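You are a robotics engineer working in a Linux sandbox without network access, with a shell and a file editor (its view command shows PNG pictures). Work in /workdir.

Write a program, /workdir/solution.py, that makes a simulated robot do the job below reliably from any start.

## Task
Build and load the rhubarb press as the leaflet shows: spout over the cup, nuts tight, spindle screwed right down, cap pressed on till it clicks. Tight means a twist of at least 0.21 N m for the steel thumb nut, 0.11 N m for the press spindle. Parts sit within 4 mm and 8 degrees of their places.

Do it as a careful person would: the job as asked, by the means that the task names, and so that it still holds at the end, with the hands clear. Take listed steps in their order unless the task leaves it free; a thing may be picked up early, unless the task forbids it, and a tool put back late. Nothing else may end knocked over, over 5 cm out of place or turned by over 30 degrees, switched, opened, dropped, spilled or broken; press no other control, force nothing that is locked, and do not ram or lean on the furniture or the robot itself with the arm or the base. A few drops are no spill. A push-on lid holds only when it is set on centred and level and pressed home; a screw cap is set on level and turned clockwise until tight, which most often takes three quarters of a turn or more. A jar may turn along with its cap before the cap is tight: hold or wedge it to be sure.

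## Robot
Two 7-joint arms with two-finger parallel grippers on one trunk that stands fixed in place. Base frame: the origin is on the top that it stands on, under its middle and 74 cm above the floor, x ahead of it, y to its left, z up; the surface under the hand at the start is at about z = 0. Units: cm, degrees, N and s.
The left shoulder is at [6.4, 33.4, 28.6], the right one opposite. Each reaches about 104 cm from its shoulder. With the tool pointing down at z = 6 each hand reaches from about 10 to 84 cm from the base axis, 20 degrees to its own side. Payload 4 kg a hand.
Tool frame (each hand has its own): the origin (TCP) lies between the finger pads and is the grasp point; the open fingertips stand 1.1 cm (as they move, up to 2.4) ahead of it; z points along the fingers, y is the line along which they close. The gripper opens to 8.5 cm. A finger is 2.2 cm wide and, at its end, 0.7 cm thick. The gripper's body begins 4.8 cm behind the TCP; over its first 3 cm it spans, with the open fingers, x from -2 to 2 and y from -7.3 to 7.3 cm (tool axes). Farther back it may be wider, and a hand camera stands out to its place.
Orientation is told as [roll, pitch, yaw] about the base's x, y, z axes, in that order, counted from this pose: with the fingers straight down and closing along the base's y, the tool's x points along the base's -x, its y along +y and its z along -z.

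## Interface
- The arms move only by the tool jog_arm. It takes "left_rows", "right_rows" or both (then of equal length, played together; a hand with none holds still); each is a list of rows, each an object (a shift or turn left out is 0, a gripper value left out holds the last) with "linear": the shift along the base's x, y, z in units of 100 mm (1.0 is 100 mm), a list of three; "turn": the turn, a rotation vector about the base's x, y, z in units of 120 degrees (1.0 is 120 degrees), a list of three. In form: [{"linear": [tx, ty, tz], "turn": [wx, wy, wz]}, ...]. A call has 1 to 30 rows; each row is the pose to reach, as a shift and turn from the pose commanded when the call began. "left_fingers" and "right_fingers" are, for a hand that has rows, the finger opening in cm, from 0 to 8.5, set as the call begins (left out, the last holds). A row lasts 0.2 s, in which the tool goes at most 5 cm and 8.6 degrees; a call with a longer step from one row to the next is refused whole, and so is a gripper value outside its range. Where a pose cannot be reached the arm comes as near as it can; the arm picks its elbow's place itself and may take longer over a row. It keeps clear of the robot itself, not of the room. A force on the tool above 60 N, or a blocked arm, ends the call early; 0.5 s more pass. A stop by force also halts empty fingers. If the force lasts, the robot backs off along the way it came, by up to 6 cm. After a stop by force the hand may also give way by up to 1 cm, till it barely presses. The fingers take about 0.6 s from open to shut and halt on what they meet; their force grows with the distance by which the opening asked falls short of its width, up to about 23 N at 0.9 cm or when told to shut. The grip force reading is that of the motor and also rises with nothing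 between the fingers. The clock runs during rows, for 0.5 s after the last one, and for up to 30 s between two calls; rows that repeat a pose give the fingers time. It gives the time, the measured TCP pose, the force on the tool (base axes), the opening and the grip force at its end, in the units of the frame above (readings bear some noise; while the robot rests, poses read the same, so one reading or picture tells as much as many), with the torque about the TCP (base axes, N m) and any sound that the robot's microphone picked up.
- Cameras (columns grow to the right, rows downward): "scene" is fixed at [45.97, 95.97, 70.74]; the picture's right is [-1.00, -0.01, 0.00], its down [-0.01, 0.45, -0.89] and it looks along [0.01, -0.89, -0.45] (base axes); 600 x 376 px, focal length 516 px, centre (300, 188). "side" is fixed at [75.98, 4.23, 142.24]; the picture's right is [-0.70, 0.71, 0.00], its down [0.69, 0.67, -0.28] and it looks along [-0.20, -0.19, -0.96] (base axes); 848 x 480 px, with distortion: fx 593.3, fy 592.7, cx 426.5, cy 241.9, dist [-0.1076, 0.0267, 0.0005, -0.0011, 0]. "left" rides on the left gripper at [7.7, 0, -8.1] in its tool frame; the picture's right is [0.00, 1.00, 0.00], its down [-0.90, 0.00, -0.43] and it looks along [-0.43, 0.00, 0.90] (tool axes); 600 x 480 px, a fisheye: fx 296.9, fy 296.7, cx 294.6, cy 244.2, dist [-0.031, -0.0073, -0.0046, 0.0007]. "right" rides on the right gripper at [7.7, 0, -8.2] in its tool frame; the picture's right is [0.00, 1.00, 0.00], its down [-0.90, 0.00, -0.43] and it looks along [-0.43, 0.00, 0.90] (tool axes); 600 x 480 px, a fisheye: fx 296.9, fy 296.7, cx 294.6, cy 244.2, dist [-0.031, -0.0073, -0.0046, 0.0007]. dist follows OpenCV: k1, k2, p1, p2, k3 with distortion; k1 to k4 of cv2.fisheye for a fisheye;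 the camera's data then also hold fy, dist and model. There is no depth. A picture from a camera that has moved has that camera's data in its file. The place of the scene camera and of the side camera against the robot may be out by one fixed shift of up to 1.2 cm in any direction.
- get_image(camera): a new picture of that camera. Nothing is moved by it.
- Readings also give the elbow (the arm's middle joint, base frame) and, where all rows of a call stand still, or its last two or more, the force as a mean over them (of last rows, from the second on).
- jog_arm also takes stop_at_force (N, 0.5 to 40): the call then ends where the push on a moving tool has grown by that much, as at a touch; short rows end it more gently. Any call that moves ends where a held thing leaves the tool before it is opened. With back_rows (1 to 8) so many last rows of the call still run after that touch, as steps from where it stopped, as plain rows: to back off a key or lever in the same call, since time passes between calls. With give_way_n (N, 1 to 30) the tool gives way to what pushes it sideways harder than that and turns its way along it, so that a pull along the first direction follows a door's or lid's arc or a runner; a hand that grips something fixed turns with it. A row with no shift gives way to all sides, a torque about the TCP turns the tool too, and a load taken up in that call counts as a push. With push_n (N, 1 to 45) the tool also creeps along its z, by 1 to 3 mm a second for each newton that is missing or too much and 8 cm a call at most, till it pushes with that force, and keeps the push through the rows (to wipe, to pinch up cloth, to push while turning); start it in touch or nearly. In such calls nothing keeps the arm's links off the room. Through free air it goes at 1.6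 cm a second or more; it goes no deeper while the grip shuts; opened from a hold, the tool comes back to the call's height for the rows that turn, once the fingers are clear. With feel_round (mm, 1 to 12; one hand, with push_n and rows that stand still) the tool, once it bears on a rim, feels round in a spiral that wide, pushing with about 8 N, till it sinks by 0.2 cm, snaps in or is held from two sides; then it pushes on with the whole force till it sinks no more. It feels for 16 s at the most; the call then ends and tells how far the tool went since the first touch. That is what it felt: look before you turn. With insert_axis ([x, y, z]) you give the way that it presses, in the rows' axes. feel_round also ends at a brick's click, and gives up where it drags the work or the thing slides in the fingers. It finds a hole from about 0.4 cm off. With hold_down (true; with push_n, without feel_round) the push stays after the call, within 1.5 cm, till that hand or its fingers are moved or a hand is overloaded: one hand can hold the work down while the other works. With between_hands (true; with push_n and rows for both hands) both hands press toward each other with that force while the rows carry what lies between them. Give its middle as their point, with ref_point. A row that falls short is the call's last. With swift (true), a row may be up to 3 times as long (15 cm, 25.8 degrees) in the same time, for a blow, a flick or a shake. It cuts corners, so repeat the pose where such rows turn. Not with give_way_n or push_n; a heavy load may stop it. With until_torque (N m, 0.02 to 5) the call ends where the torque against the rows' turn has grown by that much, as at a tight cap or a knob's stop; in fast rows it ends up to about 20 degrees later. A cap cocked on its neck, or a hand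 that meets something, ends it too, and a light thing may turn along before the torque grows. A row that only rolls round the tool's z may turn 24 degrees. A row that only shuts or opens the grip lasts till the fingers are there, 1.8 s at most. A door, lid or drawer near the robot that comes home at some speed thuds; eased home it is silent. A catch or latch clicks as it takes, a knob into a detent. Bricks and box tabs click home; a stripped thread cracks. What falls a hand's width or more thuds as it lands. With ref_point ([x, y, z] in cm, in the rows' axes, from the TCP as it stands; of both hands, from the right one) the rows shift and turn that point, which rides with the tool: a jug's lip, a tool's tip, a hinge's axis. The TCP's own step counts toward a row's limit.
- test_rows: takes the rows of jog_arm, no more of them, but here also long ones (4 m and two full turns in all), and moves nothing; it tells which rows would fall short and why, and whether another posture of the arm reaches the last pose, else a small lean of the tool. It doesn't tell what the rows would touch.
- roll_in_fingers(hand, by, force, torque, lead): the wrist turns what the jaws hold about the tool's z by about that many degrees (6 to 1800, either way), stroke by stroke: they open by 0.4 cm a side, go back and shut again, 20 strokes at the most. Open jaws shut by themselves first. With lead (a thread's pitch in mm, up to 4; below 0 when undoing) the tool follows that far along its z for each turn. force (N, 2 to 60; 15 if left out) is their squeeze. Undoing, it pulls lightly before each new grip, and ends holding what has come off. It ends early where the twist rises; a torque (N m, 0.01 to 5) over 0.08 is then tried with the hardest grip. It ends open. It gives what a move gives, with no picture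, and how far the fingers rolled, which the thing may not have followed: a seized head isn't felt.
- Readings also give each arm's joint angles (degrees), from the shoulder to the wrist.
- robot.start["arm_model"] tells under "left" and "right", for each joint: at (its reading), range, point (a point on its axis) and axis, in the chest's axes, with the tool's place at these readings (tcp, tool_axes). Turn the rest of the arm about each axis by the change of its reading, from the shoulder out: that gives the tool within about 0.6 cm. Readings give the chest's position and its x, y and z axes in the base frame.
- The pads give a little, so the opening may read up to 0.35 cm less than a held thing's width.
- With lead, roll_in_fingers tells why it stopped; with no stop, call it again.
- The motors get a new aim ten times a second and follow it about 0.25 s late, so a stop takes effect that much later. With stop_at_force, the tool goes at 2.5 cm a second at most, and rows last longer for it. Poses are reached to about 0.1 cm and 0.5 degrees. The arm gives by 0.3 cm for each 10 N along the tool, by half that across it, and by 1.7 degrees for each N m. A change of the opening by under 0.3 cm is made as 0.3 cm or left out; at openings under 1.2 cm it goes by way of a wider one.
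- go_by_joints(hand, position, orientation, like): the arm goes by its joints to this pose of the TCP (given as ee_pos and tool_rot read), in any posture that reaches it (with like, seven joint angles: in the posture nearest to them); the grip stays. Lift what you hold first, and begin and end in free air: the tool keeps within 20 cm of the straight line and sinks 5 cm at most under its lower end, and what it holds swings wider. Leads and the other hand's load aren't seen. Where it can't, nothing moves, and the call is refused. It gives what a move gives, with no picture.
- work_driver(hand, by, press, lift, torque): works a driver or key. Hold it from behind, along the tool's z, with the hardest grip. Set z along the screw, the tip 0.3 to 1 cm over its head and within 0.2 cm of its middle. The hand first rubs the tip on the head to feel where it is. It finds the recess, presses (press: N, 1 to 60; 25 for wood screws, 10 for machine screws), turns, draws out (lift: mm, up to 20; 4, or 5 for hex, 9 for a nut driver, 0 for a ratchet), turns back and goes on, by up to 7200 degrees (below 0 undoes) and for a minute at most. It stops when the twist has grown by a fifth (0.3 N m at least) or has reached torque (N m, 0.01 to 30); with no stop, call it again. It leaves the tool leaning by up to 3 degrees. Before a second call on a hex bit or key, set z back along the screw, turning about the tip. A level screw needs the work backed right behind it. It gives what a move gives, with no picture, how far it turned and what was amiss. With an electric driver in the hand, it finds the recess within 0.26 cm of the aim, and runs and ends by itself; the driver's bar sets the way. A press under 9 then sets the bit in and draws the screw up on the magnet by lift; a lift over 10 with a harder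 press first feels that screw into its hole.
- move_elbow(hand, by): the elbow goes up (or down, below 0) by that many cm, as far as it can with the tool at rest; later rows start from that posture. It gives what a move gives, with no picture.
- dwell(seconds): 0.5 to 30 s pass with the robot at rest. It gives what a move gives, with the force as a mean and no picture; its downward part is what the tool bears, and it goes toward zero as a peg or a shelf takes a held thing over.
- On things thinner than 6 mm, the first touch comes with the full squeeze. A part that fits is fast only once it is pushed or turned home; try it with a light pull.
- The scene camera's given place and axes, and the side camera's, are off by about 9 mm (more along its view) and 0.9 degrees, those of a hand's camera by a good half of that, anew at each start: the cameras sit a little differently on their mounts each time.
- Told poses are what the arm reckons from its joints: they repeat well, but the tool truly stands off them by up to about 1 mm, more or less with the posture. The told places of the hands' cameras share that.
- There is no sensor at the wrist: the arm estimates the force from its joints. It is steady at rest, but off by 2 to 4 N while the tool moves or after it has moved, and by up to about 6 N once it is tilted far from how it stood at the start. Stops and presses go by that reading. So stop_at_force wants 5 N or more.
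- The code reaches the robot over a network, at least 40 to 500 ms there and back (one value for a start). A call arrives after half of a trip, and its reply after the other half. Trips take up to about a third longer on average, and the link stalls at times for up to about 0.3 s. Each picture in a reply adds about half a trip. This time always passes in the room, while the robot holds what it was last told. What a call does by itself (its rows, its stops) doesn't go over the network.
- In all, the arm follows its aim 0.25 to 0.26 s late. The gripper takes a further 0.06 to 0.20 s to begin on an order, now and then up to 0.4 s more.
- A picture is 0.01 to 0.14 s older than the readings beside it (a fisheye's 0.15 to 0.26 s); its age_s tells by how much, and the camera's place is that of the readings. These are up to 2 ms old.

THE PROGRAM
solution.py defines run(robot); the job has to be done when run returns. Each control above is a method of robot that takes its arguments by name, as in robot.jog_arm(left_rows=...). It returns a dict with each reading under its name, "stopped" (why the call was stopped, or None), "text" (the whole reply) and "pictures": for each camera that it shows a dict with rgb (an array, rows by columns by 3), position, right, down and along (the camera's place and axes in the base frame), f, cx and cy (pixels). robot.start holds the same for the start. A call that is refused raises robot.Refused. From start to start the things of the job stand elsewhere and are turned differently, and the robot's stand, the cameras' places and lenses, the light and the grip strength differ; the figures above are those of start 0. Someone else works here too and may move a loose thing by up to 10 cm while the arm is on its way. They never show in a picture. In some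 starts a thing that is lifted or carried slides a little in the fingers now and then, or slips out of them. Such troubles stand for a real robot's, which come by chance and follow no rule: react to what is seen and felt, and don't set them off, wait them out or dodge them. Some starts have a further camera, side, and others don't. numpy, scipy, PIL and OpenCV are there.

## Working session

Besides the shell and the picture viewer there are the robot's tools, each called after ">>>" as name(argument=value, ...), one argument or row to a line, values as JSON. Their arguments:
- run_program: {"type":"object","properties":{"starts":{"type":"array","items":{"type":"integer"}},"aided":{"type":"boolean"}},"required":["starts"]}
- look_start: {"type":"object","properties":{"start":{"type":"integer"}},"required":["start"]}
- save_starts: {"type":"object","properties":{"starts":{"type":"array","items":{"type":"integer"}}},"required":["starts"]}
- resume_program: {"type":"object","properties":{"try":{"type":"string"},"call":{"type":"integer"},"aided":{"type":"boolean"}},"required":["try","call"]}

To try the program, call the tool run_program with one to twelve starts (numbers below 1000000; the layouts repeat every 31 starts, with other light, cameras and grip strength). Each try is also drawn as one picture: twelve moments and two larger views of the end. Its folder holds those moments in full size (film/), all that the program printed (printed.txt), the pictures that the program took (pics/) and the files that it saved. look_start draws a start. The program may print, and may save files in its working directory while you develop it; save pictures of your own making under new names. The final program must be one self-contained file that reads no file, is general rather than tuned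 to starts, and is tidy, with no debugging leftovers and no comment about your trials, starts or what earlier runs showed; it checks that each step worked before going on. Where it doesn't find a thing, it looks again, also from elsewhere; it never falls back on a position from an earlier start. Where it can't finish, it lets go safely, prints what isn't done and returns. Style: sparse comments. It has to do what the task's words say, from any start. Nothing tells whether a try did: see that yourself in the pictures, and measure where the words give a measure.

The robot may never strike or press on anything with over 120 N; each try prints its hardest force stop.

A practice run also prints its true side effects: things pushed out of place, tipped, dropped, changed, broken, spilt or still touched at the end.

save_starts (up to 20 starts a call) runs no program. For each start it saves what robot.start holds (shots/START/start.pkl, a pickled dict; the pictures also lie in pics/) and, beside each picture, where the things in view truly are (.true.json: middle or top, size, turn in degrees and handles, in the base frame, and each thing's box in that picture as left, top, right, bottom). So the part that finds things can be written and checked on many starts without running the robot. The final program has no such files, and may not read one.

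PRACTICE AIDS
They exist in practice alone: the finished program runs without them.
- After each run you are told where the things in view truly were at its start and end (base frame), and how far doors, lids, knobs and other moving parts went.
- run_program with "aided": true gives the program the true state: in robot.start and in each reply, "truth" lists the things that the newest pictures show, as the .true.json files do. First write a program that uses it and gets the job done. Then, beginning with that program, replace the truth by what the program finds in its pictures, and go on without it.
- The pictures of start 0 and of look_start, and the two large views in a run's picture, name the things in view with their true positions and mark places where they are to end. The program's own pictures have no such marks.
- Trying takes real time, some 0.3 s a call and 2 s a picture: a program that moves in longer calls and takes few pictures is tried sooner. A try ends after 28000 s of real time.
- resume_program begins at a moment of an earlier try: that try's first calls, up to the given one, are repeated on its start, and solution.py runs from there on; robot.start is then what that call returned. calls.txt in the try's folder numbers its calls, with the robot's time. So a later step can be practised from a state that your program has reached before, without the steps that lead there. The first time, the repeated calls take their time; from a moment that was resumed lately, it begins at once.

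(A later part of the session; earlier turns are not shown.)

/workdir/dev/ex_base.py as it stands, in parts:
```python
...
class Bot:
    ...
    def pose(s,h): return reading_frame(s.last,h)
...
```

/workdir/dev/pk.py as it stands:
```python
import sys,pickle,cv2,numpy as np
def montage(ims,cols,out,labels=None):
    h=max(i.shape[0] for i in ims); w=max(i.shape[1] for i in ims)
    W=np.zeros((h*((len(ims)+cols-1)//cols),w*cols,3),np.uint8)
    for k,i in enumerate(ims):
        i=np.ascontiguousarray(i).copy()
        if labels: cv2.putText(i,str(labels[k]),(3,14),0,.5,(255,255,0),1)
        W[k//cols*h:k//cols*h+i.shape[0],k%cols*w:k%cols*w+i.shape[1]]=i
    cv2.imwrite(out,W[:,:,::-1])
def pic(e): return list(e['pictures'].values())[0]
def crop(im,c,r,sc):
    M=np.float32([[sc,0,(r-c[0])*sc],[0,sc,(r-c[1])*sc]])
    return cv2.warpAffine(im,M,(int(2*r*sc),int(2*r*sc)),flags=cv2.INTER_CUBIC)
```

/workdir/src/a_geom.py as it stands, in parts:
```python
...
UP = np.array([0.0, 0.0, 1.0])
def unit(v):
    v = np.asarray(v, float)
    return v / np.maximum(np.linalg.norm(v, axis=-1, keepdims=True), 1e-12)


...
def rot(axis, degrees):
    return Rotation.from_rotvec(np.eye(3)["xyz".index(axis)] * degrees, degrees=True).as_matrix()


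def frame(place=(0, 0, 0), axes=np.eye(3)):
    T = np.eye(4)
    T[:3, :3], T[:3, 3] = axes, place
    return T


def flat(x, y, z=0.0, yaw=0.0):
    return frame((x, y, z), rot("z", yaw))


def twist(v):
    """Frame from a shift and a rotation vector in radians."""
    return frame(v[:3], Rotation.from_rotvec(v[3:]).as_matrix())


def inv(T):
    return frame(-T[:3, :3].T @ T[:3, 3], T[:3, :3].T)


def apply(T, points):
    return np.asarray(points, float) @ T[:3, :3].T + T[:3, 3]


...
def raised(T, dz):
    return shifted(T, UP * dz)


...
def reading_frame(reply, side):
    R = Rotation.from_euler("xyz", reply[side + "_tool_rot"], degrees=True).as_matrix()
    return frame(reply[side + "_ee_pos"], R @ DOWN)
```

```bash
cd /workdir && cat > src/c_view.py <<'EOF'
# ---------------------------------------------------------------- pictures

class View:
    """One picture with its camera; tool and gap are those of the hand that carries it."""

    def __init__(self, picture, mount=np.eye(4), tool=None, gap=None):
        self.rgb = np.ascontiguousarray(picture["rgb"][..., :3], np.float32)
        axes = Rotation.from_matrix(np.c_[picture["right"], picture["down"], picture["along"]]).as_matrix()
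        self.told = frame(picture["position"], axes)
        self.pose = self.told @ mount
        self.f = np.array([picture["f"], picture.get("fy", picture["f"])])
        self.centre = np.array([picture["cx"], picture["cy"]]) - 0.5
        self.dist = np.array(picture.get("dist", np.zeros(5)))
        self.fisheye = picture.get("model") == "fisheye"
        self.tool, self.gap = tool, gap
        self.size = np.array(self.rgb.shape[1::-1])

    def lens(self, c):
        """Pixels of points given in the camera's frame; far outside the picture where not seen."""
        r, k = np.hypot(c[..., 0], c[..., 1]) + 1e-9, self.dist
        angle = np.arctan2(r, c[..., 2])
        if self.fisheye:
            s = angle ** 2
            xy = c[..., :2] * (angle * (1 + s * (k[0] + s * (k[1] + s * (k[2] + s * k[3])))) / r)[..., None]
        else:
            xy = c[..., :2] / np.maximum(c[..., 2:], 1e-6)
            s = (xy ** 2).sum(-1, keepdims=True)
            xy = xy * (1 + s * (k[0] + s * k[1]))
        return np.where((angle < (1.05 if self.fisheye else 0.85))[..., None], xy * self.f + self.centre, -1e4)

    def project(self, points):
        return self.lens(apply(inv(self.pose), points))

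    def inside(self, pixels, border=2):
        return ((pixels >= border) & (pixels <= self.size - 1 - border)).all(-1)

    def sample(self, pixels, image=None):
        image = self.rgb if image is None else image
        pixels = np.asarray(pixels, np.float32)
        grid = pixels.reshape(len(pixels), -1, 2)
        values = cv2.remap(image, grid, None, cv2.INTER_LINEAR, borderMode=cv2.BORDER_REPLICATE)
        return values.reshape(pixels.shape[:-1] + image.shape[2:])


EOF
cat > dev/lib.py <<'EOF'
import sys,pickle,time,glob,json
sys.path.insert(0,'/workdir/dev')
from pk import *
for _f in sorted(glob.glob('/workdir/src/[a-x]_*.py')): exec(compile(open(_f).read(),_f,'exec'))
np.set_printoptions(precision=2,suppress=True,linewidth=170)
EOF
python3 - <<'EOF'
exec(open('dev/lib.py').read())
L=pickle.load(open('runs/007_start0/ex2.pkl','rb')); print(list(L))
ks=['grip_8.5','grip_5.4','grip_0','post_225_-30','ring_225_-15','disc_315_-30','holder_135_25','holder_200_-10','spindle_189_-35','pan_270_-30','plate_240_-20','base_225_-20']
montage([crop(pic(L[k])['rgb'],(294,240),r,200/r) for k,r in zip(ks,[125,125,125,90,110,70,90,90,75,110,75,140])],4,'pics/m1.png',ks)
EOF
```

```text
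['grip_8.5', 'grip_6.5', 'grip_5.4', 'grip_3', 'grip_1.5', 'grip_0', 'own_0', 'own_1.5', 'own_3', 'own_5.4', 'own_6.5', 'own_8.5', 'base_45_0', 'base_90_0', 'base_135_0', 'base_180_0', 'base_225_0', 'base_270_0', 'base_315_0', 'base_315_25', 'base_225_25', 'base_135_25', 'base_45_25', 'base_135_-20', 'base_225_-20', 'base_315_-20', 'post_225_-30', 'post_225_25', 'post_315_-30', 'ring_225_-15', 'disc_315_-30', 'holder_135_25', 'holder_200_-10', 'spindle_189_-35', 'spindle_189_25', 'pan_270_-30', 'pan_270_20', 'plate_240_-20']
```

View /workdir/pics/m1.png

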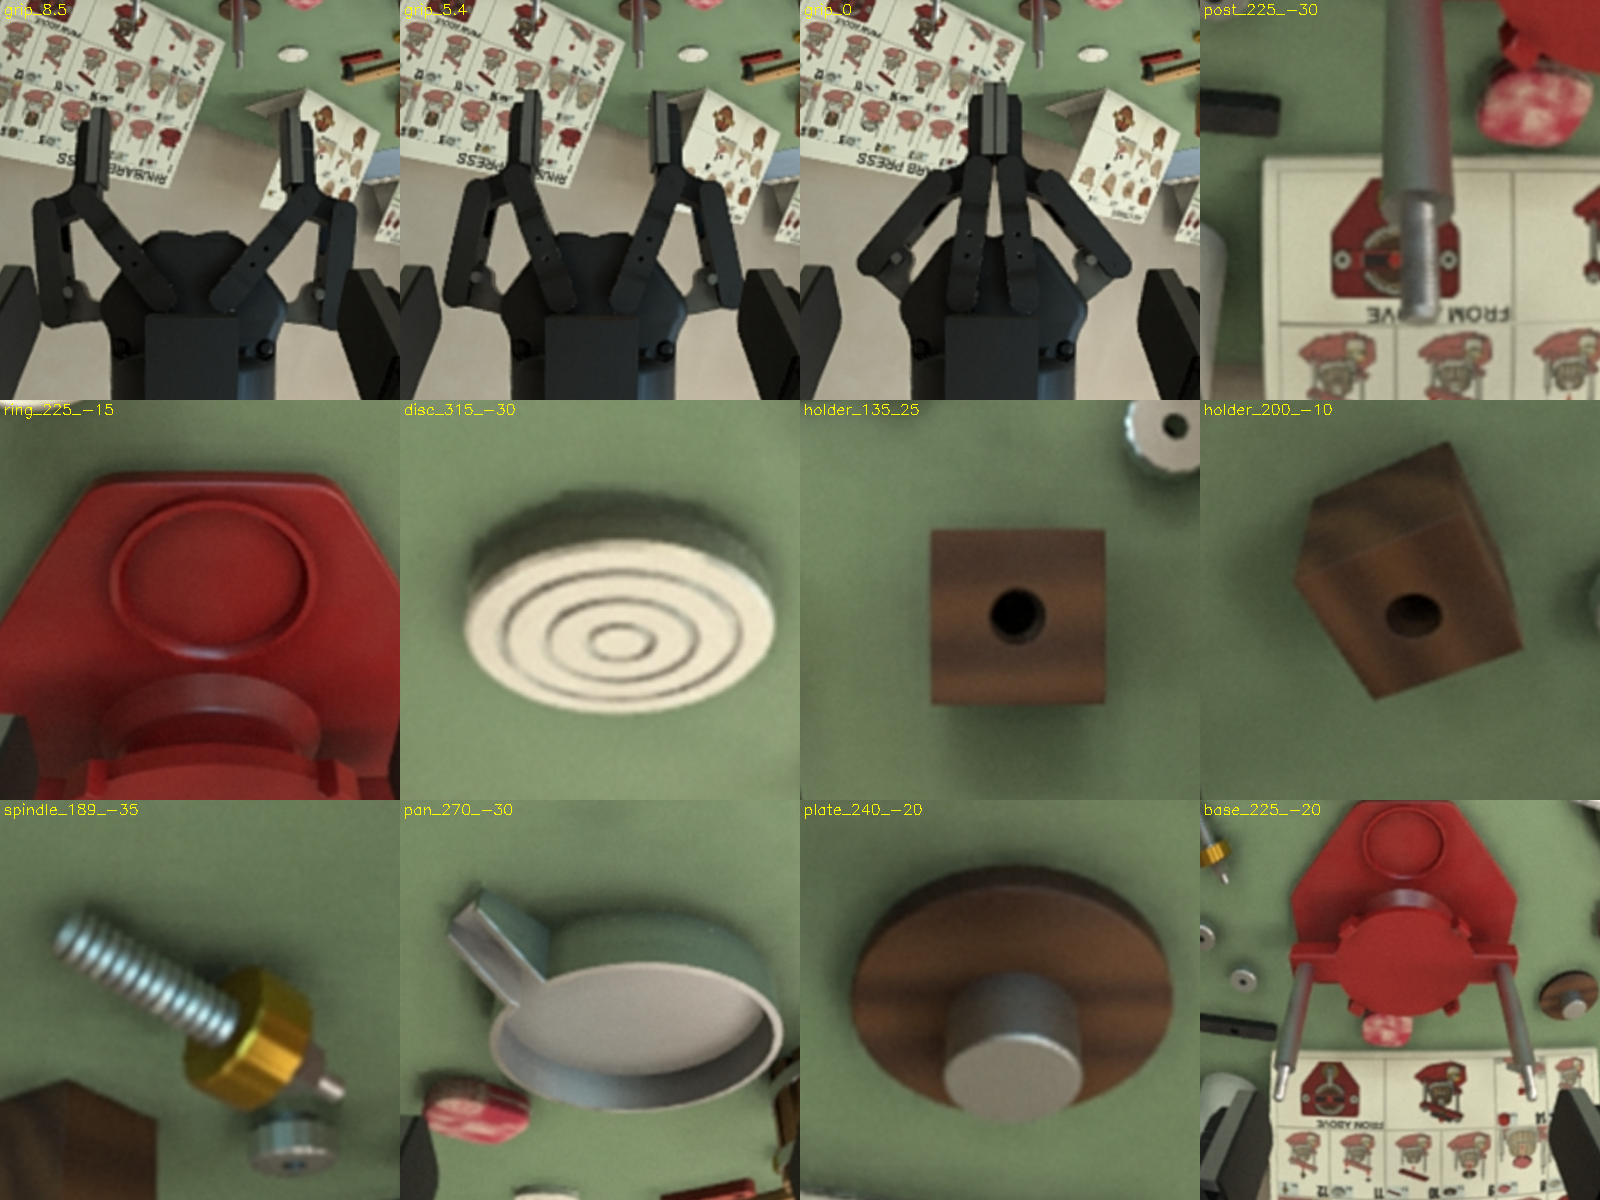

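```bash
cd /workdir && cat > dev/meas.py <<'EOF'
exec(open('/workdir/dev/lib.py').read())
from scipy.optimize import least_squares
def circ(x,y,z,r,n=48):
    a=np.linspace(0,2*np.pi,n,endpoint=False); c,s=np.cos(a),np.sin(a)
    return np.c_[x+r*c,y+r*s,np.full(n,z)],np.c_[-s,c,0*a]
def seg(A,B,n=12):
    A,B=np.array(A,float),np.array(B,float); t=np.linspace(.1,.9,n)[:,None]
    return A+t*(B-A),np.tile(unit(B-A),(n,1))
def cat(l): return np.vstack([a for a,b in l]),np.vstack([b for a,b in l])
def search(v,P,T,reach,thr=4):
    px=v.project(P); t=unit(v.project(P+.02*T)-px); n=np.c_[t[:,1],-t[:,0]]
    s=np.arange(-reach-1,reach+1.01,.25)
    prof=sum(v.sample(px[:,None]+s[None,:,None]*n[:,None]+k*t[:,None]) for k in(-1,0,1))/3
    g=np.linalg.norm(ndimage.gaussian_filter1d(prof,2.5,axis=1,order=1),axis=2)*4
    pk=(g[:,1:-1]>=g[:,:-2])&(g[:,1:-1]>g[:,2:])&(np.abs(s[1:-1])<=reach)
    sc=np.where(pk,g[:,1:-1]*np.exp(-.5*(s[1:-1]/(reach*.7))**2),0); i=sc.argmax(1)+1; r=np.arange(len(P))
    a,b,c=g[r,i-1],g[r,i],g[r,i+1]; off=s[i]+.25*.5*(a-c)/np.minimum(a-2*b+c,-1e-6)
    ok=v.inside(px,5)&(sc.max(1)>thr)
    return px+off[:,None]*n,n,ok
def mfit(views,model,p0,reaches=(5,3,2,1.5),mount=None,prior=None,show=None):
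    """model(p,view)->P,T ; mount None -> last 6 params"""
    p=np.array(p0,float); p00=p.copy()
    def setp(p):
        M=twist(p[-6:]) if mount is None else mount
        for v in views: v.pose=v.told@M
    for reach in reaches:
        setp(p); obs=[search(v,*model(p,v),reach) for v in views]
        def res(p):
            setp(p); o=[((v.project(model(p,v)[0])-e)*n).sum(1)[ok] for v,(e,n,ok) in zip(views,obs)]
            return np.concatenate(o+([(p-p00)*prior] if prior is not None else []))
        r=least_squares(res,p,loss='cauchy',f_scale=reach*.25,x_scale='jac',max_nfev=25); p=r.x
    setp(p); print('n',len(r.fun),'med',np.median(np.abs(r.fun)).round(3))
    if show:
        ims=[]
        for v in views[:show[0]]:
            px=v.project(model(p,v)[0]); px=px[v.inside(px)]
            if not len(px): continue
            c=(px.min(0)+px.max(0))/2; rr=(px.max(0)-px.min(0)).max()/2+8; sc=show[1]/2/rr
            im=crop(v.rgb.astype(np.uint8),c,rr,sc)
            for q in (px-c+rr)*sc: cv2.circle(im,(int(round(q[0])),int(round(q[1]))),1,(0,255,255),-1)
            ims.append(im)
        montage(ims,min(len(ims),1600//show[1]),'/workdir/pics/m1.png')
    return p
L=pickle.load(open('/workdir/runs/005_start0/ex1.pkl','rb')); L.update(pickle.load(open('/workdir/runs/007_start0/ex2.pkl','rb')))
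V={k:View(pic(e),tool=reading_frame(e['pose'],'right'),gap=e['pose']['right_finger_gap']) for k,e in L.items()}
EOF
cat > dev/t1.py <<'EOF'
exec(open('/workdir/dev/meas.py').read())
# feature BA
ks=[k for k in V if k.startswith(('base','post','ring','plate','pan','disc','bag'))]
sift=cv2.SIFT_create(contrastThreshold=0.02)
F={}
for k in ks:
    g=cv2.cvtColor(V[k].rgb.astype(np.uint8),cv2.COLOR_RGB2GRAY); m=np.zeros(g.shape,np.uint8); m[:290]=255
    kp,d=sift.detectAndCompute(g,m); F[k]=(np.array([p.pt for p in kp])-.25,d)
def rays(v,px):
    u=cv2.fisheye.undistortPoints(((px-v.centre)/v.f)[None].astype(np.float64),np.eye(3),v.dist)[0]
    return unit(np.c_[u,np.ones(len(u))])
pairs=[]
bf=cv2.BFMatcher()
def epi(va,vb,ra,rb):
    a,b=ra@va.pose[:3,:3].T,rb@vb.pose[:3,:3].T; t=vb.pose[:3,3]-va.pose[:3,3]
    na,nb=np.cross(t,a),np.cross(t,b)
    return (na*b).sum(1)/np.sqrt((na**2).sum(1)+(nb**2).sum(1))*297
for a,b in itertools.combinations(ks,2):
    m=[x for x,y in bf.knnMatch(F[a][1],F[b][1],2) if x.distance<.6*y.distance]
    if len(m)<6: continue
    ra,rb=rays(V[a],F[a][0][[x.queryIdx for x in m]]),rays(V[b],F[b][0][[x.trainIdx for x in m]])
    ok=np.abs(epi(V[a],V[b],ra,rb))<12
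    pairs.append((a,b,ra[ok],rb[ok]))
def res(p):
    for v in V.values(): v.pose=v.told@twist(p)
    return np.concatenate([epi(V[a],V[b],ra,rb) for a,b,ra,rb in pairs])
r=least_squares(res,np.zeros(6),loss='soft_l1',f_scale=.5); r=least_squares(res,r.x,loss='cauchy',f_scale=.3)
print(len(r.fun),np.median(np.abs(res(np.zeros(6)))),np.median(np.abs(r.fun)),r.x[:3].round(3)*10,np.degrees(r.x[3:]))
np.save('dev/mount0.npy',r.x)
EOF
python3 dev/t1.py
```

```text
9032 1.2822034331677532 0.35609308390066174 [-2.69 -2.86 -2.26] [-0.21 -0.11  0.06]
```

```bash
cd /workdir && cat >> dev/meas.py <<'EOF'
M0=twist(np.load('/workdir/dev/mount0.npy'))
for v in V.values(): v.pose=v.told@M0
def ortho(v,T,xr,yr,res,grid=1):
    xs=np.arange(xr[0],xr[1],res); ys=np.arange(yr[1],yr[0],-res); X,Y=np.meshgrid(xs,ys)
    px=v.project(apply(T,np.stack([X,Y,0*X],-1)))
    im=cv2.remap(v.rgb,px.astype(np.float32),None,cv2.INTER_CUBIC); im=(255*np.clip(im/255,0,1)**.7).astype(np.uint8)
    if grid:
        for x in np.arange(np.ceil(xr[0]),xr[1],grid):
            for y in np.arange(np.ceil(yr[0]),yr[1],grid):
                q=(int(round((x-xr[0])/res)),int(round((yr[1]-y)/res)))
                cv2.circle(im,q,2 if (x%5==0 and y%5==0) else 1,(0,255,255) if x==0 or y==0 else (255,255,0),-1)
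    return im
def side(v,c):
    "vertical plane through c facing the camera"
    n=v.pose[:3,3]-c; n[2]=0; n=unit(n); return frame(c,np.c_[np.cross(UP,n),UP,n])
EOF
cat > dev/t1.py <<'EOF'
exec(open('/workdir/dev/meas.py').read())
B=flat(44.2,-31.4,0,135)
ims=[ortho(V['base_45_25'],raised(B,.8),(-11,11),(-14,8),.04),ortho(V['base_225_25'],raised(B,5),(-11,11),(-14,8),.04),
 ortho(V['base_225_-20'],B@frame((0,0,0),rot('x',90)),(-11,11),(-1,21),.04)]
ims+=[ortho(V['post_225_-30'],B@frame((8.4,0,0),rot('x',90)),(-3,3),(14,20),.011),ortho(V['base_135_-20'],B@frame((0,0,0),rot('z',90)@rot('x',90)),(-14,8),(-1,21),.04),ortho(V['own_8.5'],V['own_8.5'].tool@frame((1.1,0,0),np.array([[0,0,1],[1,0,0],[0,1,0.]])),(-7,7),(-8,6),.0255)]
montage(ims,3,'pics/m1.png')
EOF
python3 dev/t1.py
```

```text
(no output)
```

View /workdir/pics/m1.png

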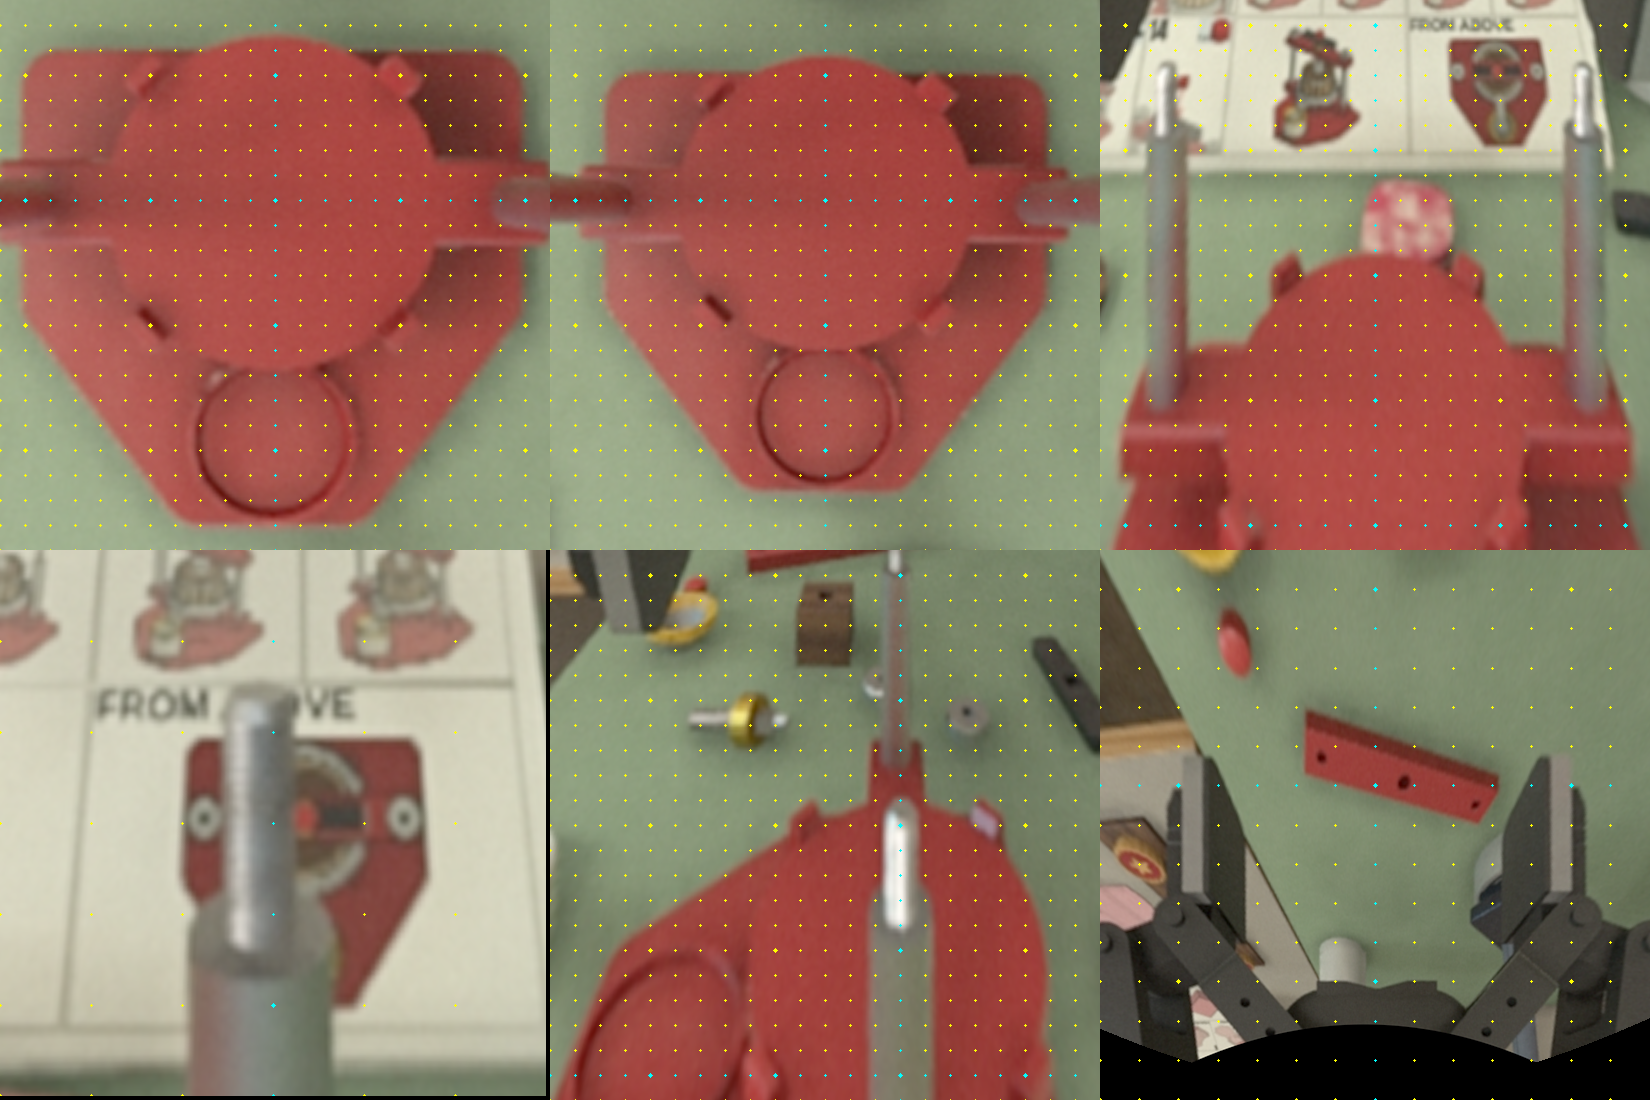

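```bash
cd /workdir && cat > dev/t1.py <<'EOF'
exec(open('/workdir/dev/meas.py').read())
def arc(x,y,z,r,a0,a1,n=10):
    a=np.radians(np.linspace(a0,a1,n)); c,s=np.cos(a),np.sin(a)
    return np.c_[x+r*c,y+r*s,np.full(n,z)],np.c_[-s,c,0*a]
def rod(x,y,z0,z1,r,cam,n=8):
    d=cam[:2]-[x,y]; D=np.linalg.norm(d); a=math.atan2(d[1],d[0]); b=math.acos(min(r/D,1))
    return cat([seg((x+r*math.cos(a+s*b),y+r*math.sin(a+s*b),z0),(x+r*math.cos(a+s*b),y+r*math.sin(a+s*b),z1),n) for s in(1,-1)])
names='x y yaw zplate w yb yf xk yk zped rped ry rin rout zring px zsh rp rs ztop warm'.split()
p0=[44.22,-31.37,135,.8,10,6,-13,3.6,-4.5,5,5.8,-9.6,2.95,3.25,1.2,8.4,15.8,.8,.39,18.4,1.4]
def model(p,v):
    x,y,yaw,zp,w,yb,yf,xk,yk,zped,rped,ry,rin,rout,zr,px,zsh,rp,rs,ztop,warm=p[:21]
    B=flat(x,y,0,yaw); cam=apply(inv(B),v.pose[:3,3]); l=[seg((-xk+.5,yf,zp),(xk-.5,yf,zp)),arc(0,ry,zr,rin,0,360,30),arc(0,0,zped,rped,60,120),arc(0,0,zped,rped,240,300)]
    for s in(1,-1):
        l+=[seg((s*w,2,zp),(s*w,5,zp),5),seg((s*w,-4,zp),(s*w,-2,zp),4),seg((s*w,yk,zp),(s*xk,yf,zp)),seg((s*5,yb,zp),(s*9,yb,zp),5)]
        l+=[rod(s*px,0,9,15,rp,cam,16),rod(s*px,0,16.6,18.2,rs,cam),circ(s*px,0,ztop,rs,8),circ(s*px,0,zsh,rp,12)]
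        l+=[seg((s*6,t*warm,zped),(s*9.5,t*warm,zped),5) for t in(1,-1)]
    P,T=cat(l); return apply(B,P),T@B[:3,:3].T
vs=[V[k] for k in V if k.startswith(('base','post','ring'))]
p=mfit(vs,model,np.r_[p0,np.load('dev/mount0.npy')],reaches=(3,2,1.5,1.2),show=(8,400))
print(dict(zip(names,p.round(3).tolist())),p[-6:-3]*10,np.degrees(p[-3:]))
np.save('dev/mount1.npy',p[-6:]); M=twist(p[-6:])
for k in V:
    if k.startswith(('base','post')):
        q=mfit([V[k]],lambda q,v:model(np.r_[q,p[3:]],v),p[:3],reaches=(1.5,1.2),mount=M); print(k,(q-p[:3])*[10,10,1])
EOF
python3 dev/t1.py | paste - - 
```

```text
n 4811 med 0.348	{'x': 44.283, 'y': -31.34, 'yaw': 134.752, 'zplate': 0.868, 'w': 9.964, 'yb': 5.977, 'yf': -12.925, 'xk': 3.632, 'yk': -4.521, 'zped': 5.552, 'rped': 5.816, 'ry': -9.418, 'rin': 3.047, 'rout': 4916076471192.18, 'zring': 1.417, 'px': 8.302, 'zsh': 15.869, 'rp': 0.792, 'rs': 0.393, 'ztop': 18.377, 'warm': 1.493} [-3.21 -2.66 -2.02] [-0.16 -0.01  0.07]
n 214 med 0.247	base_0_0 [-0.2  -0.04 -0.1 ]
n 246 med 0.229	base_45_10 [0.79 0.14 0.48]
n 252 med 0.235	base_-45_0 [ 0.05 -0.06  0.  ]
n 238 med 0.284	base_45_0 [ 0.34 -0.47  0.11]
n 242 med 0.23	base_90_0 [-0.83 -0.09 -0.  ]
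n 225 med 0.245	base_135_0 [ 0.16 -0.13 -0.02]
n 223 med 0.231	base_180_0 [0.18 0.4  0.02]
n 243 med 0.213	base_225_0 [-0.39  0.15  0.06]
n 250 med 0.227	base_270_0 [ 0.08  0.11 -0.07]
n 255 med 0.232	base_315_0 [-0.09 -0.12  0.03]
n 248 med 0.204	base_315_25 [-0.02  0.03 -0.12]
n 251 med 0.303	base_225_25 [ 0.42 -0.07 -0.02]
n 255 med 0.246	base_135_25 [-0.19 -0.03  0.07]
n 250 med 0.226	base_45_25 [-0.12 -1.42  0.1 ]
n 219 med 0.252	base_135_-20 [-0.08  0.32 -0.1 ]
n 236 med 0.228	base_225_-20 [-0.03  0.04  0.1 ]
n 248 med 0.276	base_315_-20 [ 1.4  -0.39  0.09]
n 205 med 0.323	post_225_-30 [-0.16 -0.09  0.2 ]
n 256 med 0.274	post_225_25 [ 0.09 -0.46 -0.12]
n 227 med 0.25	post_315_-30 [0.06 0.16 0.17]
```

View /workdir/pics/m1.png

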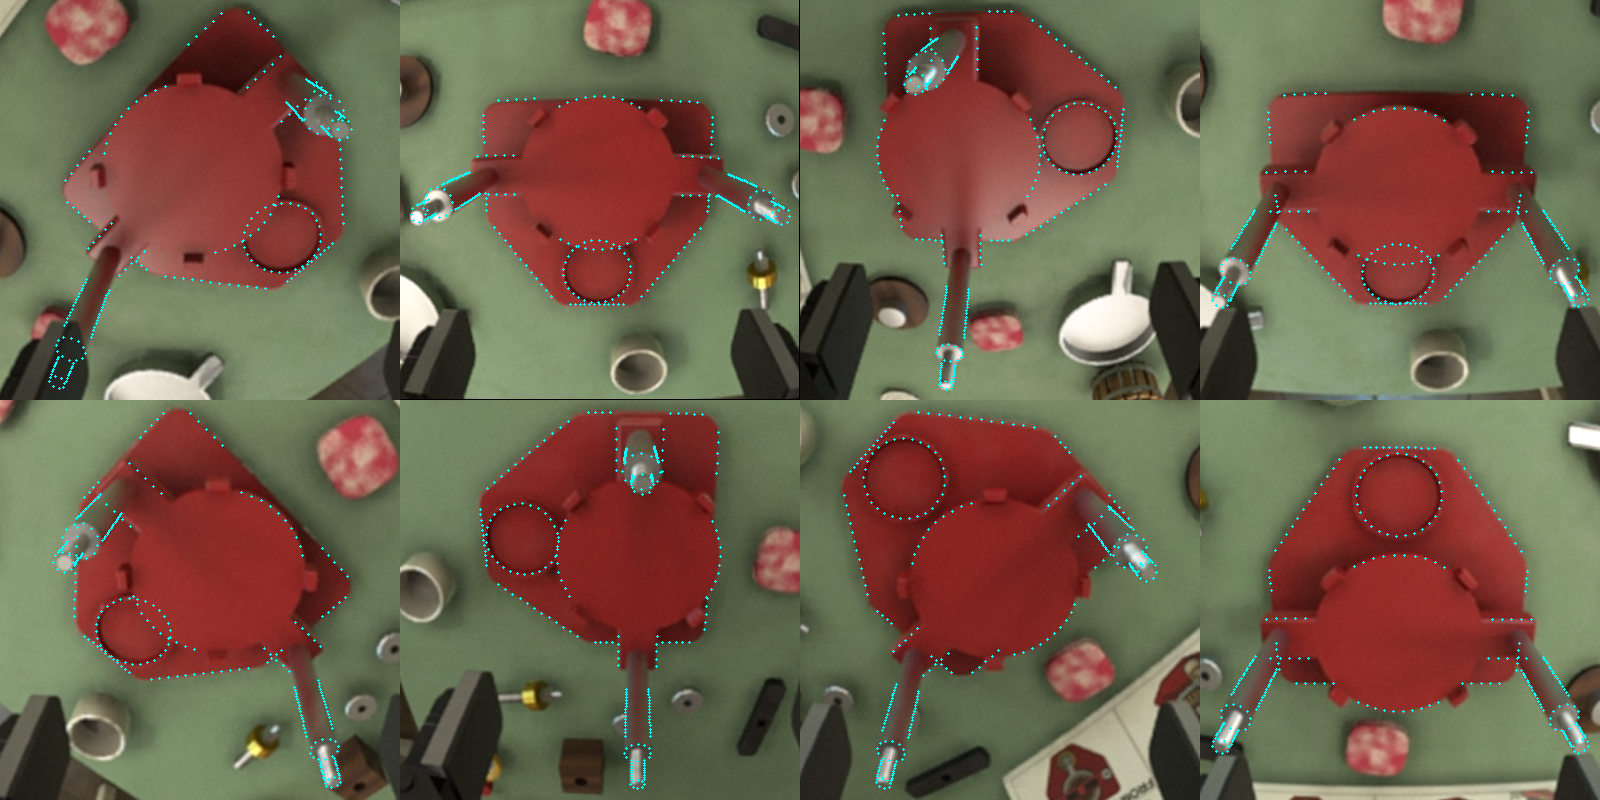

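```bash
cd /workdir && cat >> dev/meas.py <<'EOF'
M=twist(np.load('/workdir/dev/mount1.npy'))
for v in V.values(): v.pose=v.told@M
def vs(*pre): return [V[k] for k in V if k.startswith(pre)]
EOF
cat > dev/t1.py <<'EOF'
exec(open('/workdir/dev/meas.py').read())
def circles(name,views,xy,cs):
    p=mfit(views,lambda p,v:cat([circ(p[0],p[1],p[2+2*i],p[3+2*i]) for i in range(len(cs))]),np.r_[xy,np.ravel(cs)],reaches=(3,2,1.5,1),mount=M,prior=.3)
    print(name,p[:2],'z,r:',p[2:].reshape(-1,2).round(3).tolist()); return p[:2]
c={}
c['cup']=circles('cup',vs('cup'),(55,-15.1),[(3.6,2.7),(3.6,2.4),(.4,2.3)])
c['str']=circles('strainer',vs('strainer'),(38.6,.1),[(2.6,2.85),(2.6,2.5),(1.6,2.0)])
c['cap']=circles('cap',vs('cap'),(34.7,5.6),[(1.5,1.1)])
c['nut']=circles('nut',vs('nut'),(31,-16.7),[(1.6,1.5),(1.6,.42)])
c['plate']=circles('plate',vs('plate'),(51.6,-50),[(.9,3.55),(2.8,1.45)])
c['pan']=circles('pan',vs('pan'),(69.6,-35.9),[(2.2,5.5),(2.2,5.25)])
circles('disc',vs('disc'),(63.4,-65.4),[(.9,2.9)])
circles('holder',vs('holder'),(30.5,-9.1),[(4.6,.65)])
circles('basket',vs('basket'),(81.2,-41.6),[(5.8,4.25),(5.8,3.7)])
ims=[ortho(V['beam_70_25'],flat(19.4,2.7,1.8,26),(-11,11),(-2.5,2.5),.0275),ortho(V['handle_35_25'],flat(20.8,-26.4,1.3,-55),(-6,6),(-2,2),.015),
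ortho(V['spindle_189_25'],flat(40.4,-12.4,1.4,99)@frame((0,0,0),rot('y',0)),(-5,5),(-5,5),.025),ortho(V['pan_270_20'],flat(*c['pan'],2.2,-137),(-6,6),(-9,6),.0375),
ortho(V['bag_-45_0'],flat(61.4,-44.9,1.3,146),(-4,4),(-4,4),.02),ortho(V['basket_-10_-10'],flat(81.2,-41.6,5.8,146),(-5,5),(-5,5),.025),
ortho(V['holder_135_25'],flat(30.5,-9.1,4.6,135),(-3,3),(-3,3),.015),ortho(V['pan_270_-30'],flat(*c['pan'],0,-137)@frame((0,0,0),rot('z',90)@rot('x',90)),(-10,-2),(-2,6),.02),
ortho(V['spindle_189_-35'],flat(40.4,-12.4,0,99)@frame((0,0,0),rot('x',90)),(-5,5),(-3,7),.025),ortho(V['nut_60_25'],flat(31,-16.7,1.6,-29),(-2,2),(-2,2),.01)]
W=np.zeros((1100,1600,3),np.uint8); W[:ims[0].shape[0],:ims[0].shape[1]]=ims[0]; W[:ims[1].shape[0],800:800+ims[1].shape[1]]=ims[1][:,:800]
for k,i in enumerate(ims[2:]): i=i[:400,:400]; W[290+k//4*400:290+k//4*400+i.shape[0],k%4*400:k%4*400+i.shape[1]]=i
cv2.imwrite('pics/m1.png',W[:,:,::-1])
EOF
python3 dev/t1.py | paste - - 
```

```text
n 272 med 0.117	cup [ 54.99 -15.09] z,r: [[3.746, 2.699], [3.719, 2.38], [0.565, 2.37]]
n 288 med 0.102	strainer [38.64  0.12] z,r: [[2.689, 2.865], [2.699, 2.541], [1.862, 1.997]]
n 100 med 0.218	cap [34.76  5.52] z,r: [[1.474, 1.083]]
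n 196 med 0.148	nut [ 30.98 -16.74] z,r: [[1.649, 1.436], [1.693, 0.398]]
n 284 med 0.272	plate [ 51.64 -50.04] z,r: [[1.012, 3.542], [2.814, 1.389]]
n 239 med 0.44	pan [ 69.66 -35.83] z,r: [[2.281, 5.336], [2.281, 5.336]]
n 52 med 0.242	disc [ 63.38 -65.37] z,r: [[0.86, 2.916]]
n 100 med 0.211	holder [30.44 -9.17] z,r: [[4.57, 0.68]]
n 169 med 0.317	basket [ 81.22 -41.53] z,r: [[5.855, 4.287], [5.842, 3.719]]
```

View /workdir/pics/m1.png

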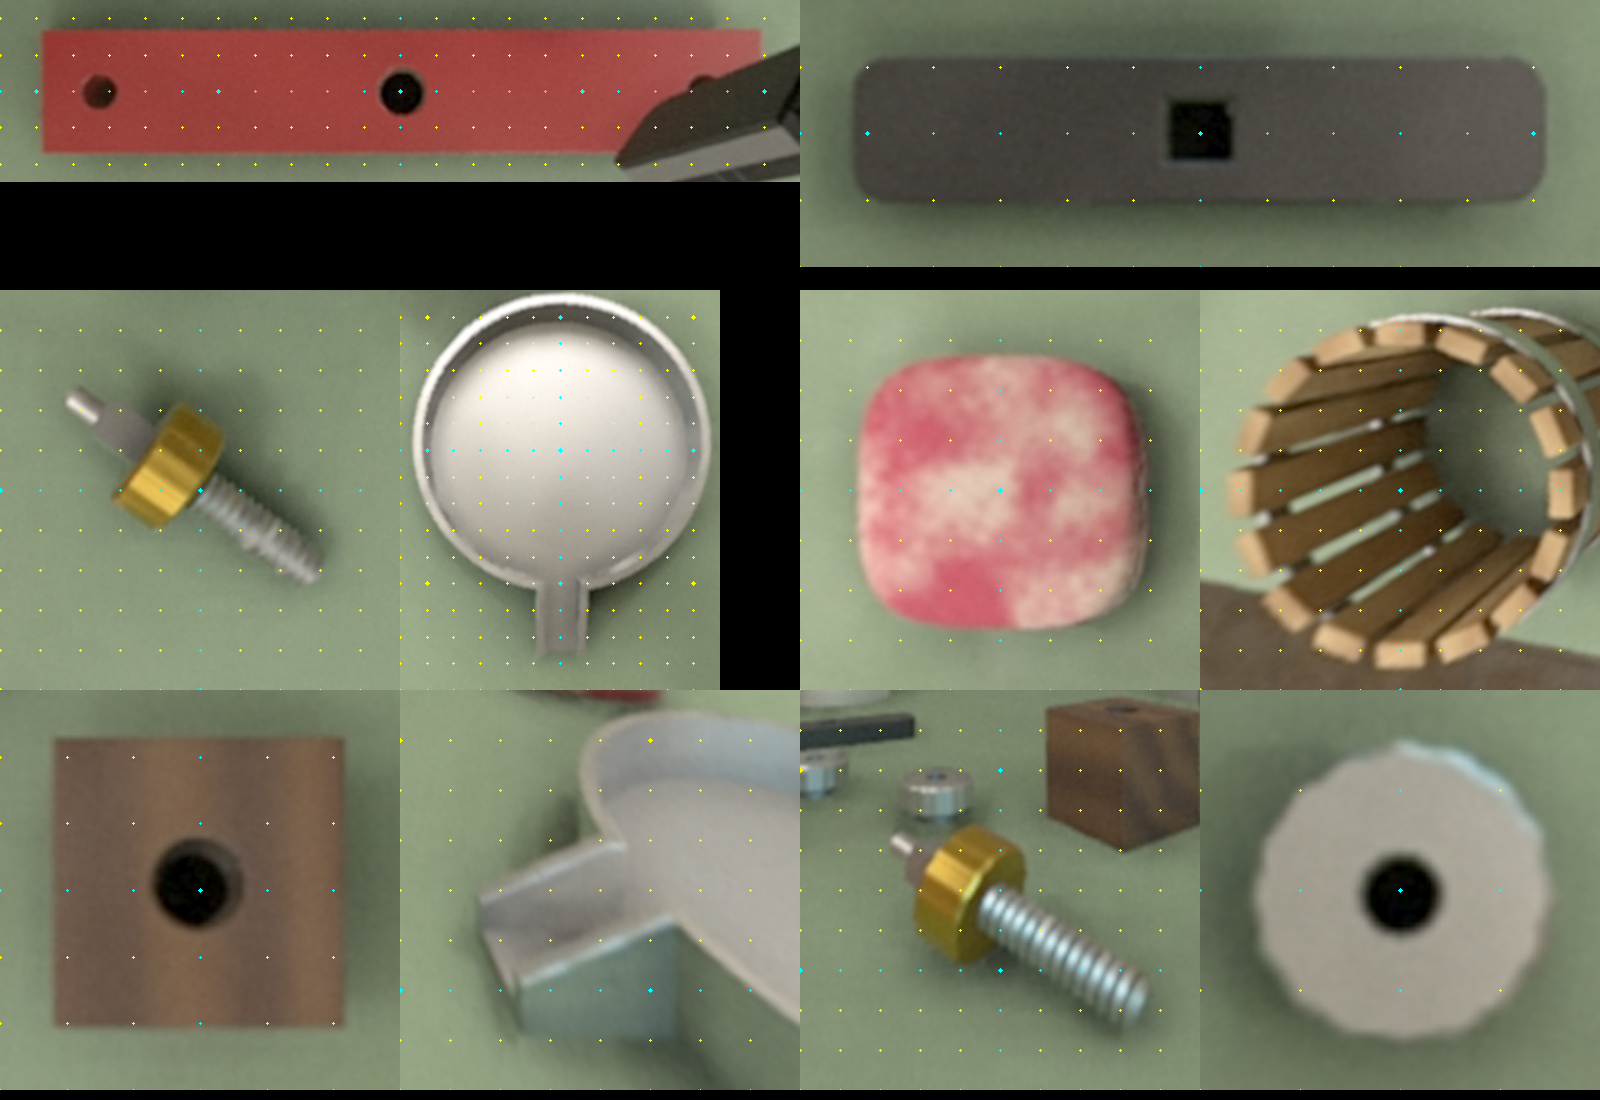

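```bash
cd /workdir && cat > dev/t1.py <<'EOF'
exec(open('/workdir/dev/meas.py').read())
np.set_printoptions(precision=3)
for k in L:
    if k.startswith(('own_','own-')): print(k,L[k]['pose']['right_ee_pos'],L[k]['pose']['right_tool_rot'],V[k].told[:3,3],V[k].told[:3,2],V[k].gap)
C=np.array([inv(v.tool)@v.told for k,v in V.items() if not k.startswith('grip')])
print(C[:,:3,3].mean(0),C[:,:3,3].std(0),C[:,:3,2].mean(0),C[:,:3,2].std(0))
for s in (3,4,13):
    print([t for t in json.load(open(f'shots/{s}/pics/000_side.true.json'))['things'] if 'spindle' in t['name'] and 'cap' not in t['name']])
CT=frame(C[:,:3,3].mean(0),Rotation.from_matrix(C[:,:3,:3]).mean().as_matrix()); np.save('dev/ct.npy',CT)
ims=[]
for k in ['own_0','own_3','own_5.4']:
    v=V[k]; ims.append(ortho(v,v.told@inv(CT)@frame((1.1,0,0),np.array([[0,0,1],[1,0,0],[0,1,0.]])),(-5.3,5.3),(-4,3.5),.02))
for k in ['grip_0','grip_3','grip_5.4']:
    v=V[k]; v.pose=v.told; ims.append(ortho(v,v.tool@frame((-1.1,0,0),np.array([[0,0,1],[1,0,0],[0,1,0.]])),(-8,8),(-8,3.3),.0302))
S=flat(40.4,-12.4,1.4,99+53)@frame((0,0,0),rot('y',-13))
ims.append(ortho(V['spindle_189_25'],S,(-5.3,5.3),(-2.5,2.5),.02))
ims.append(ortho(V['spindle_45_25'],S,(-5.3,5.3),(-2.5,2.5),.02))
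ims.append(ortho(V['strainer_45_0'],side(V['strainer_45_0'],np.array([38.64,.12,0])),(-5.3,5.3),(-2,5),.02))
montage(ims,3,'pics/m1.png')
EOF
python3 dev/t1.py
```

```text
own-90_8.5 [44.96, -5.04, 34.98] [0.0, -0.3, -7.2] [37.32 -4.08 43.15] [ 0.432 -0.055 -0.9  ] 8.51
own-90_6.5 [44.96, -5.05, 34.98] [0.5, -0.3, -7.2] [37.32 -4.17 43.15] [ 0.432 -0.047 -0.901] 6.53
own-90_5.4 [44.96, -5.05, 34.98] [0.5, -0.3, -7.2] [37.32 -4.17 43.15] [ 0.432 -0.047 -0.901] 5.41
own-90_3 [45.08, -5.05, 34.99] [0.5, -0.3, -7.2] [37.42 -4.18 43.16] [ 0.432 -0.047 -0.901] 3.0
own-90_1.5 [44.97, -4.94, 34.97] [0.5, -0.3, -7.2] [37.33 -4.08 43.14] [ 0.432 -0.047 -0.901] 1.52
own-90_0 [44.97, -5.05, 35.08] [0.5, -0.3, -7.2] [37.31 -4.19 43.24] [ 0.432 -0.047 -0.901] 0.0
own_0 [35.03, -9.98, 26.96] [0.0, 0.1, 129.7] [ 39.95 -15.92  35.19] [-0.274  0.331 -0.903] 0.0
own_1.5 [35.03, -9.98, 26.96] [0.0, 0.1, 130.0] [ 39.99 -15.9   35.19] [-0.276  0.329 -0.903] 1.49
own_3 [35.03, -9.98, 26.96] [0.0, 0.1, 130.0] [ 39.99 -15.9   35.19] [-0.276  0.329 -0.903] 3.0
own_5.4 [35.03, -9.98, 26.96] [0.0, 0.1, 130.0] [ 39.99 -15.9   35.19] [-0.276  0.329 -0.903] 5.41
own_6.5 [35.03, -9.98, 26.96] [0.0, 0.1, 130.0] [ 39.99 -15.9   35.19] [-0.276  0.329 -0.903] 6.53
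own_8.5 [35.03, -9.98, 26.95] [0.0, 0.1, 130.0] [ 39.99 -15.9   35.18] [-0.276  0.329 -0.903] 8.51
[ 7.689 -0.007 -8.198] [0.036 0.034 0.022] [-0.43  -0.     0.903] [0.001 0.001 0.   ]
[{'name': 'press spindle', 'centre': [41.9, -8.4, 4.2], 'size': [3.0, 3.0, 7.7], 'yaw': 165.0, 'tilt': 0, 'foot_top_z': [0.4, 8.1], 'box': [491, 185, 505, 198]}]
[{'name': 'press spindle', 'centre': [28.1, 30.2, 1.5], 'size': [3.0, 3.0, 7.7], 'yaw': 75.0, 'tilt': 94, 'foot_top_z': [-0.5, 3.5], 'box': [327, 191, 348, 225]}, {'name': 'spindle holder', 'centre': [29.2, 25.2, 2.3], 'size': [4.4, 4.4, 4.5], 'yaw': -115.0, 'tilt': 0, 'foot_top_z': [0.0, 4.5], 'box': [300, 205, 328, 234]}]
[{'name': 'press spindle', 'centre': [42.8, -11.0, 4.2], 'size': [3.0, 3.0, 7.7], 'yaw': 153.0, 'tilt': 0, 'foot_top_z': [0.4, 8.1], 'box': [525, 238, 539, 253]}]
```

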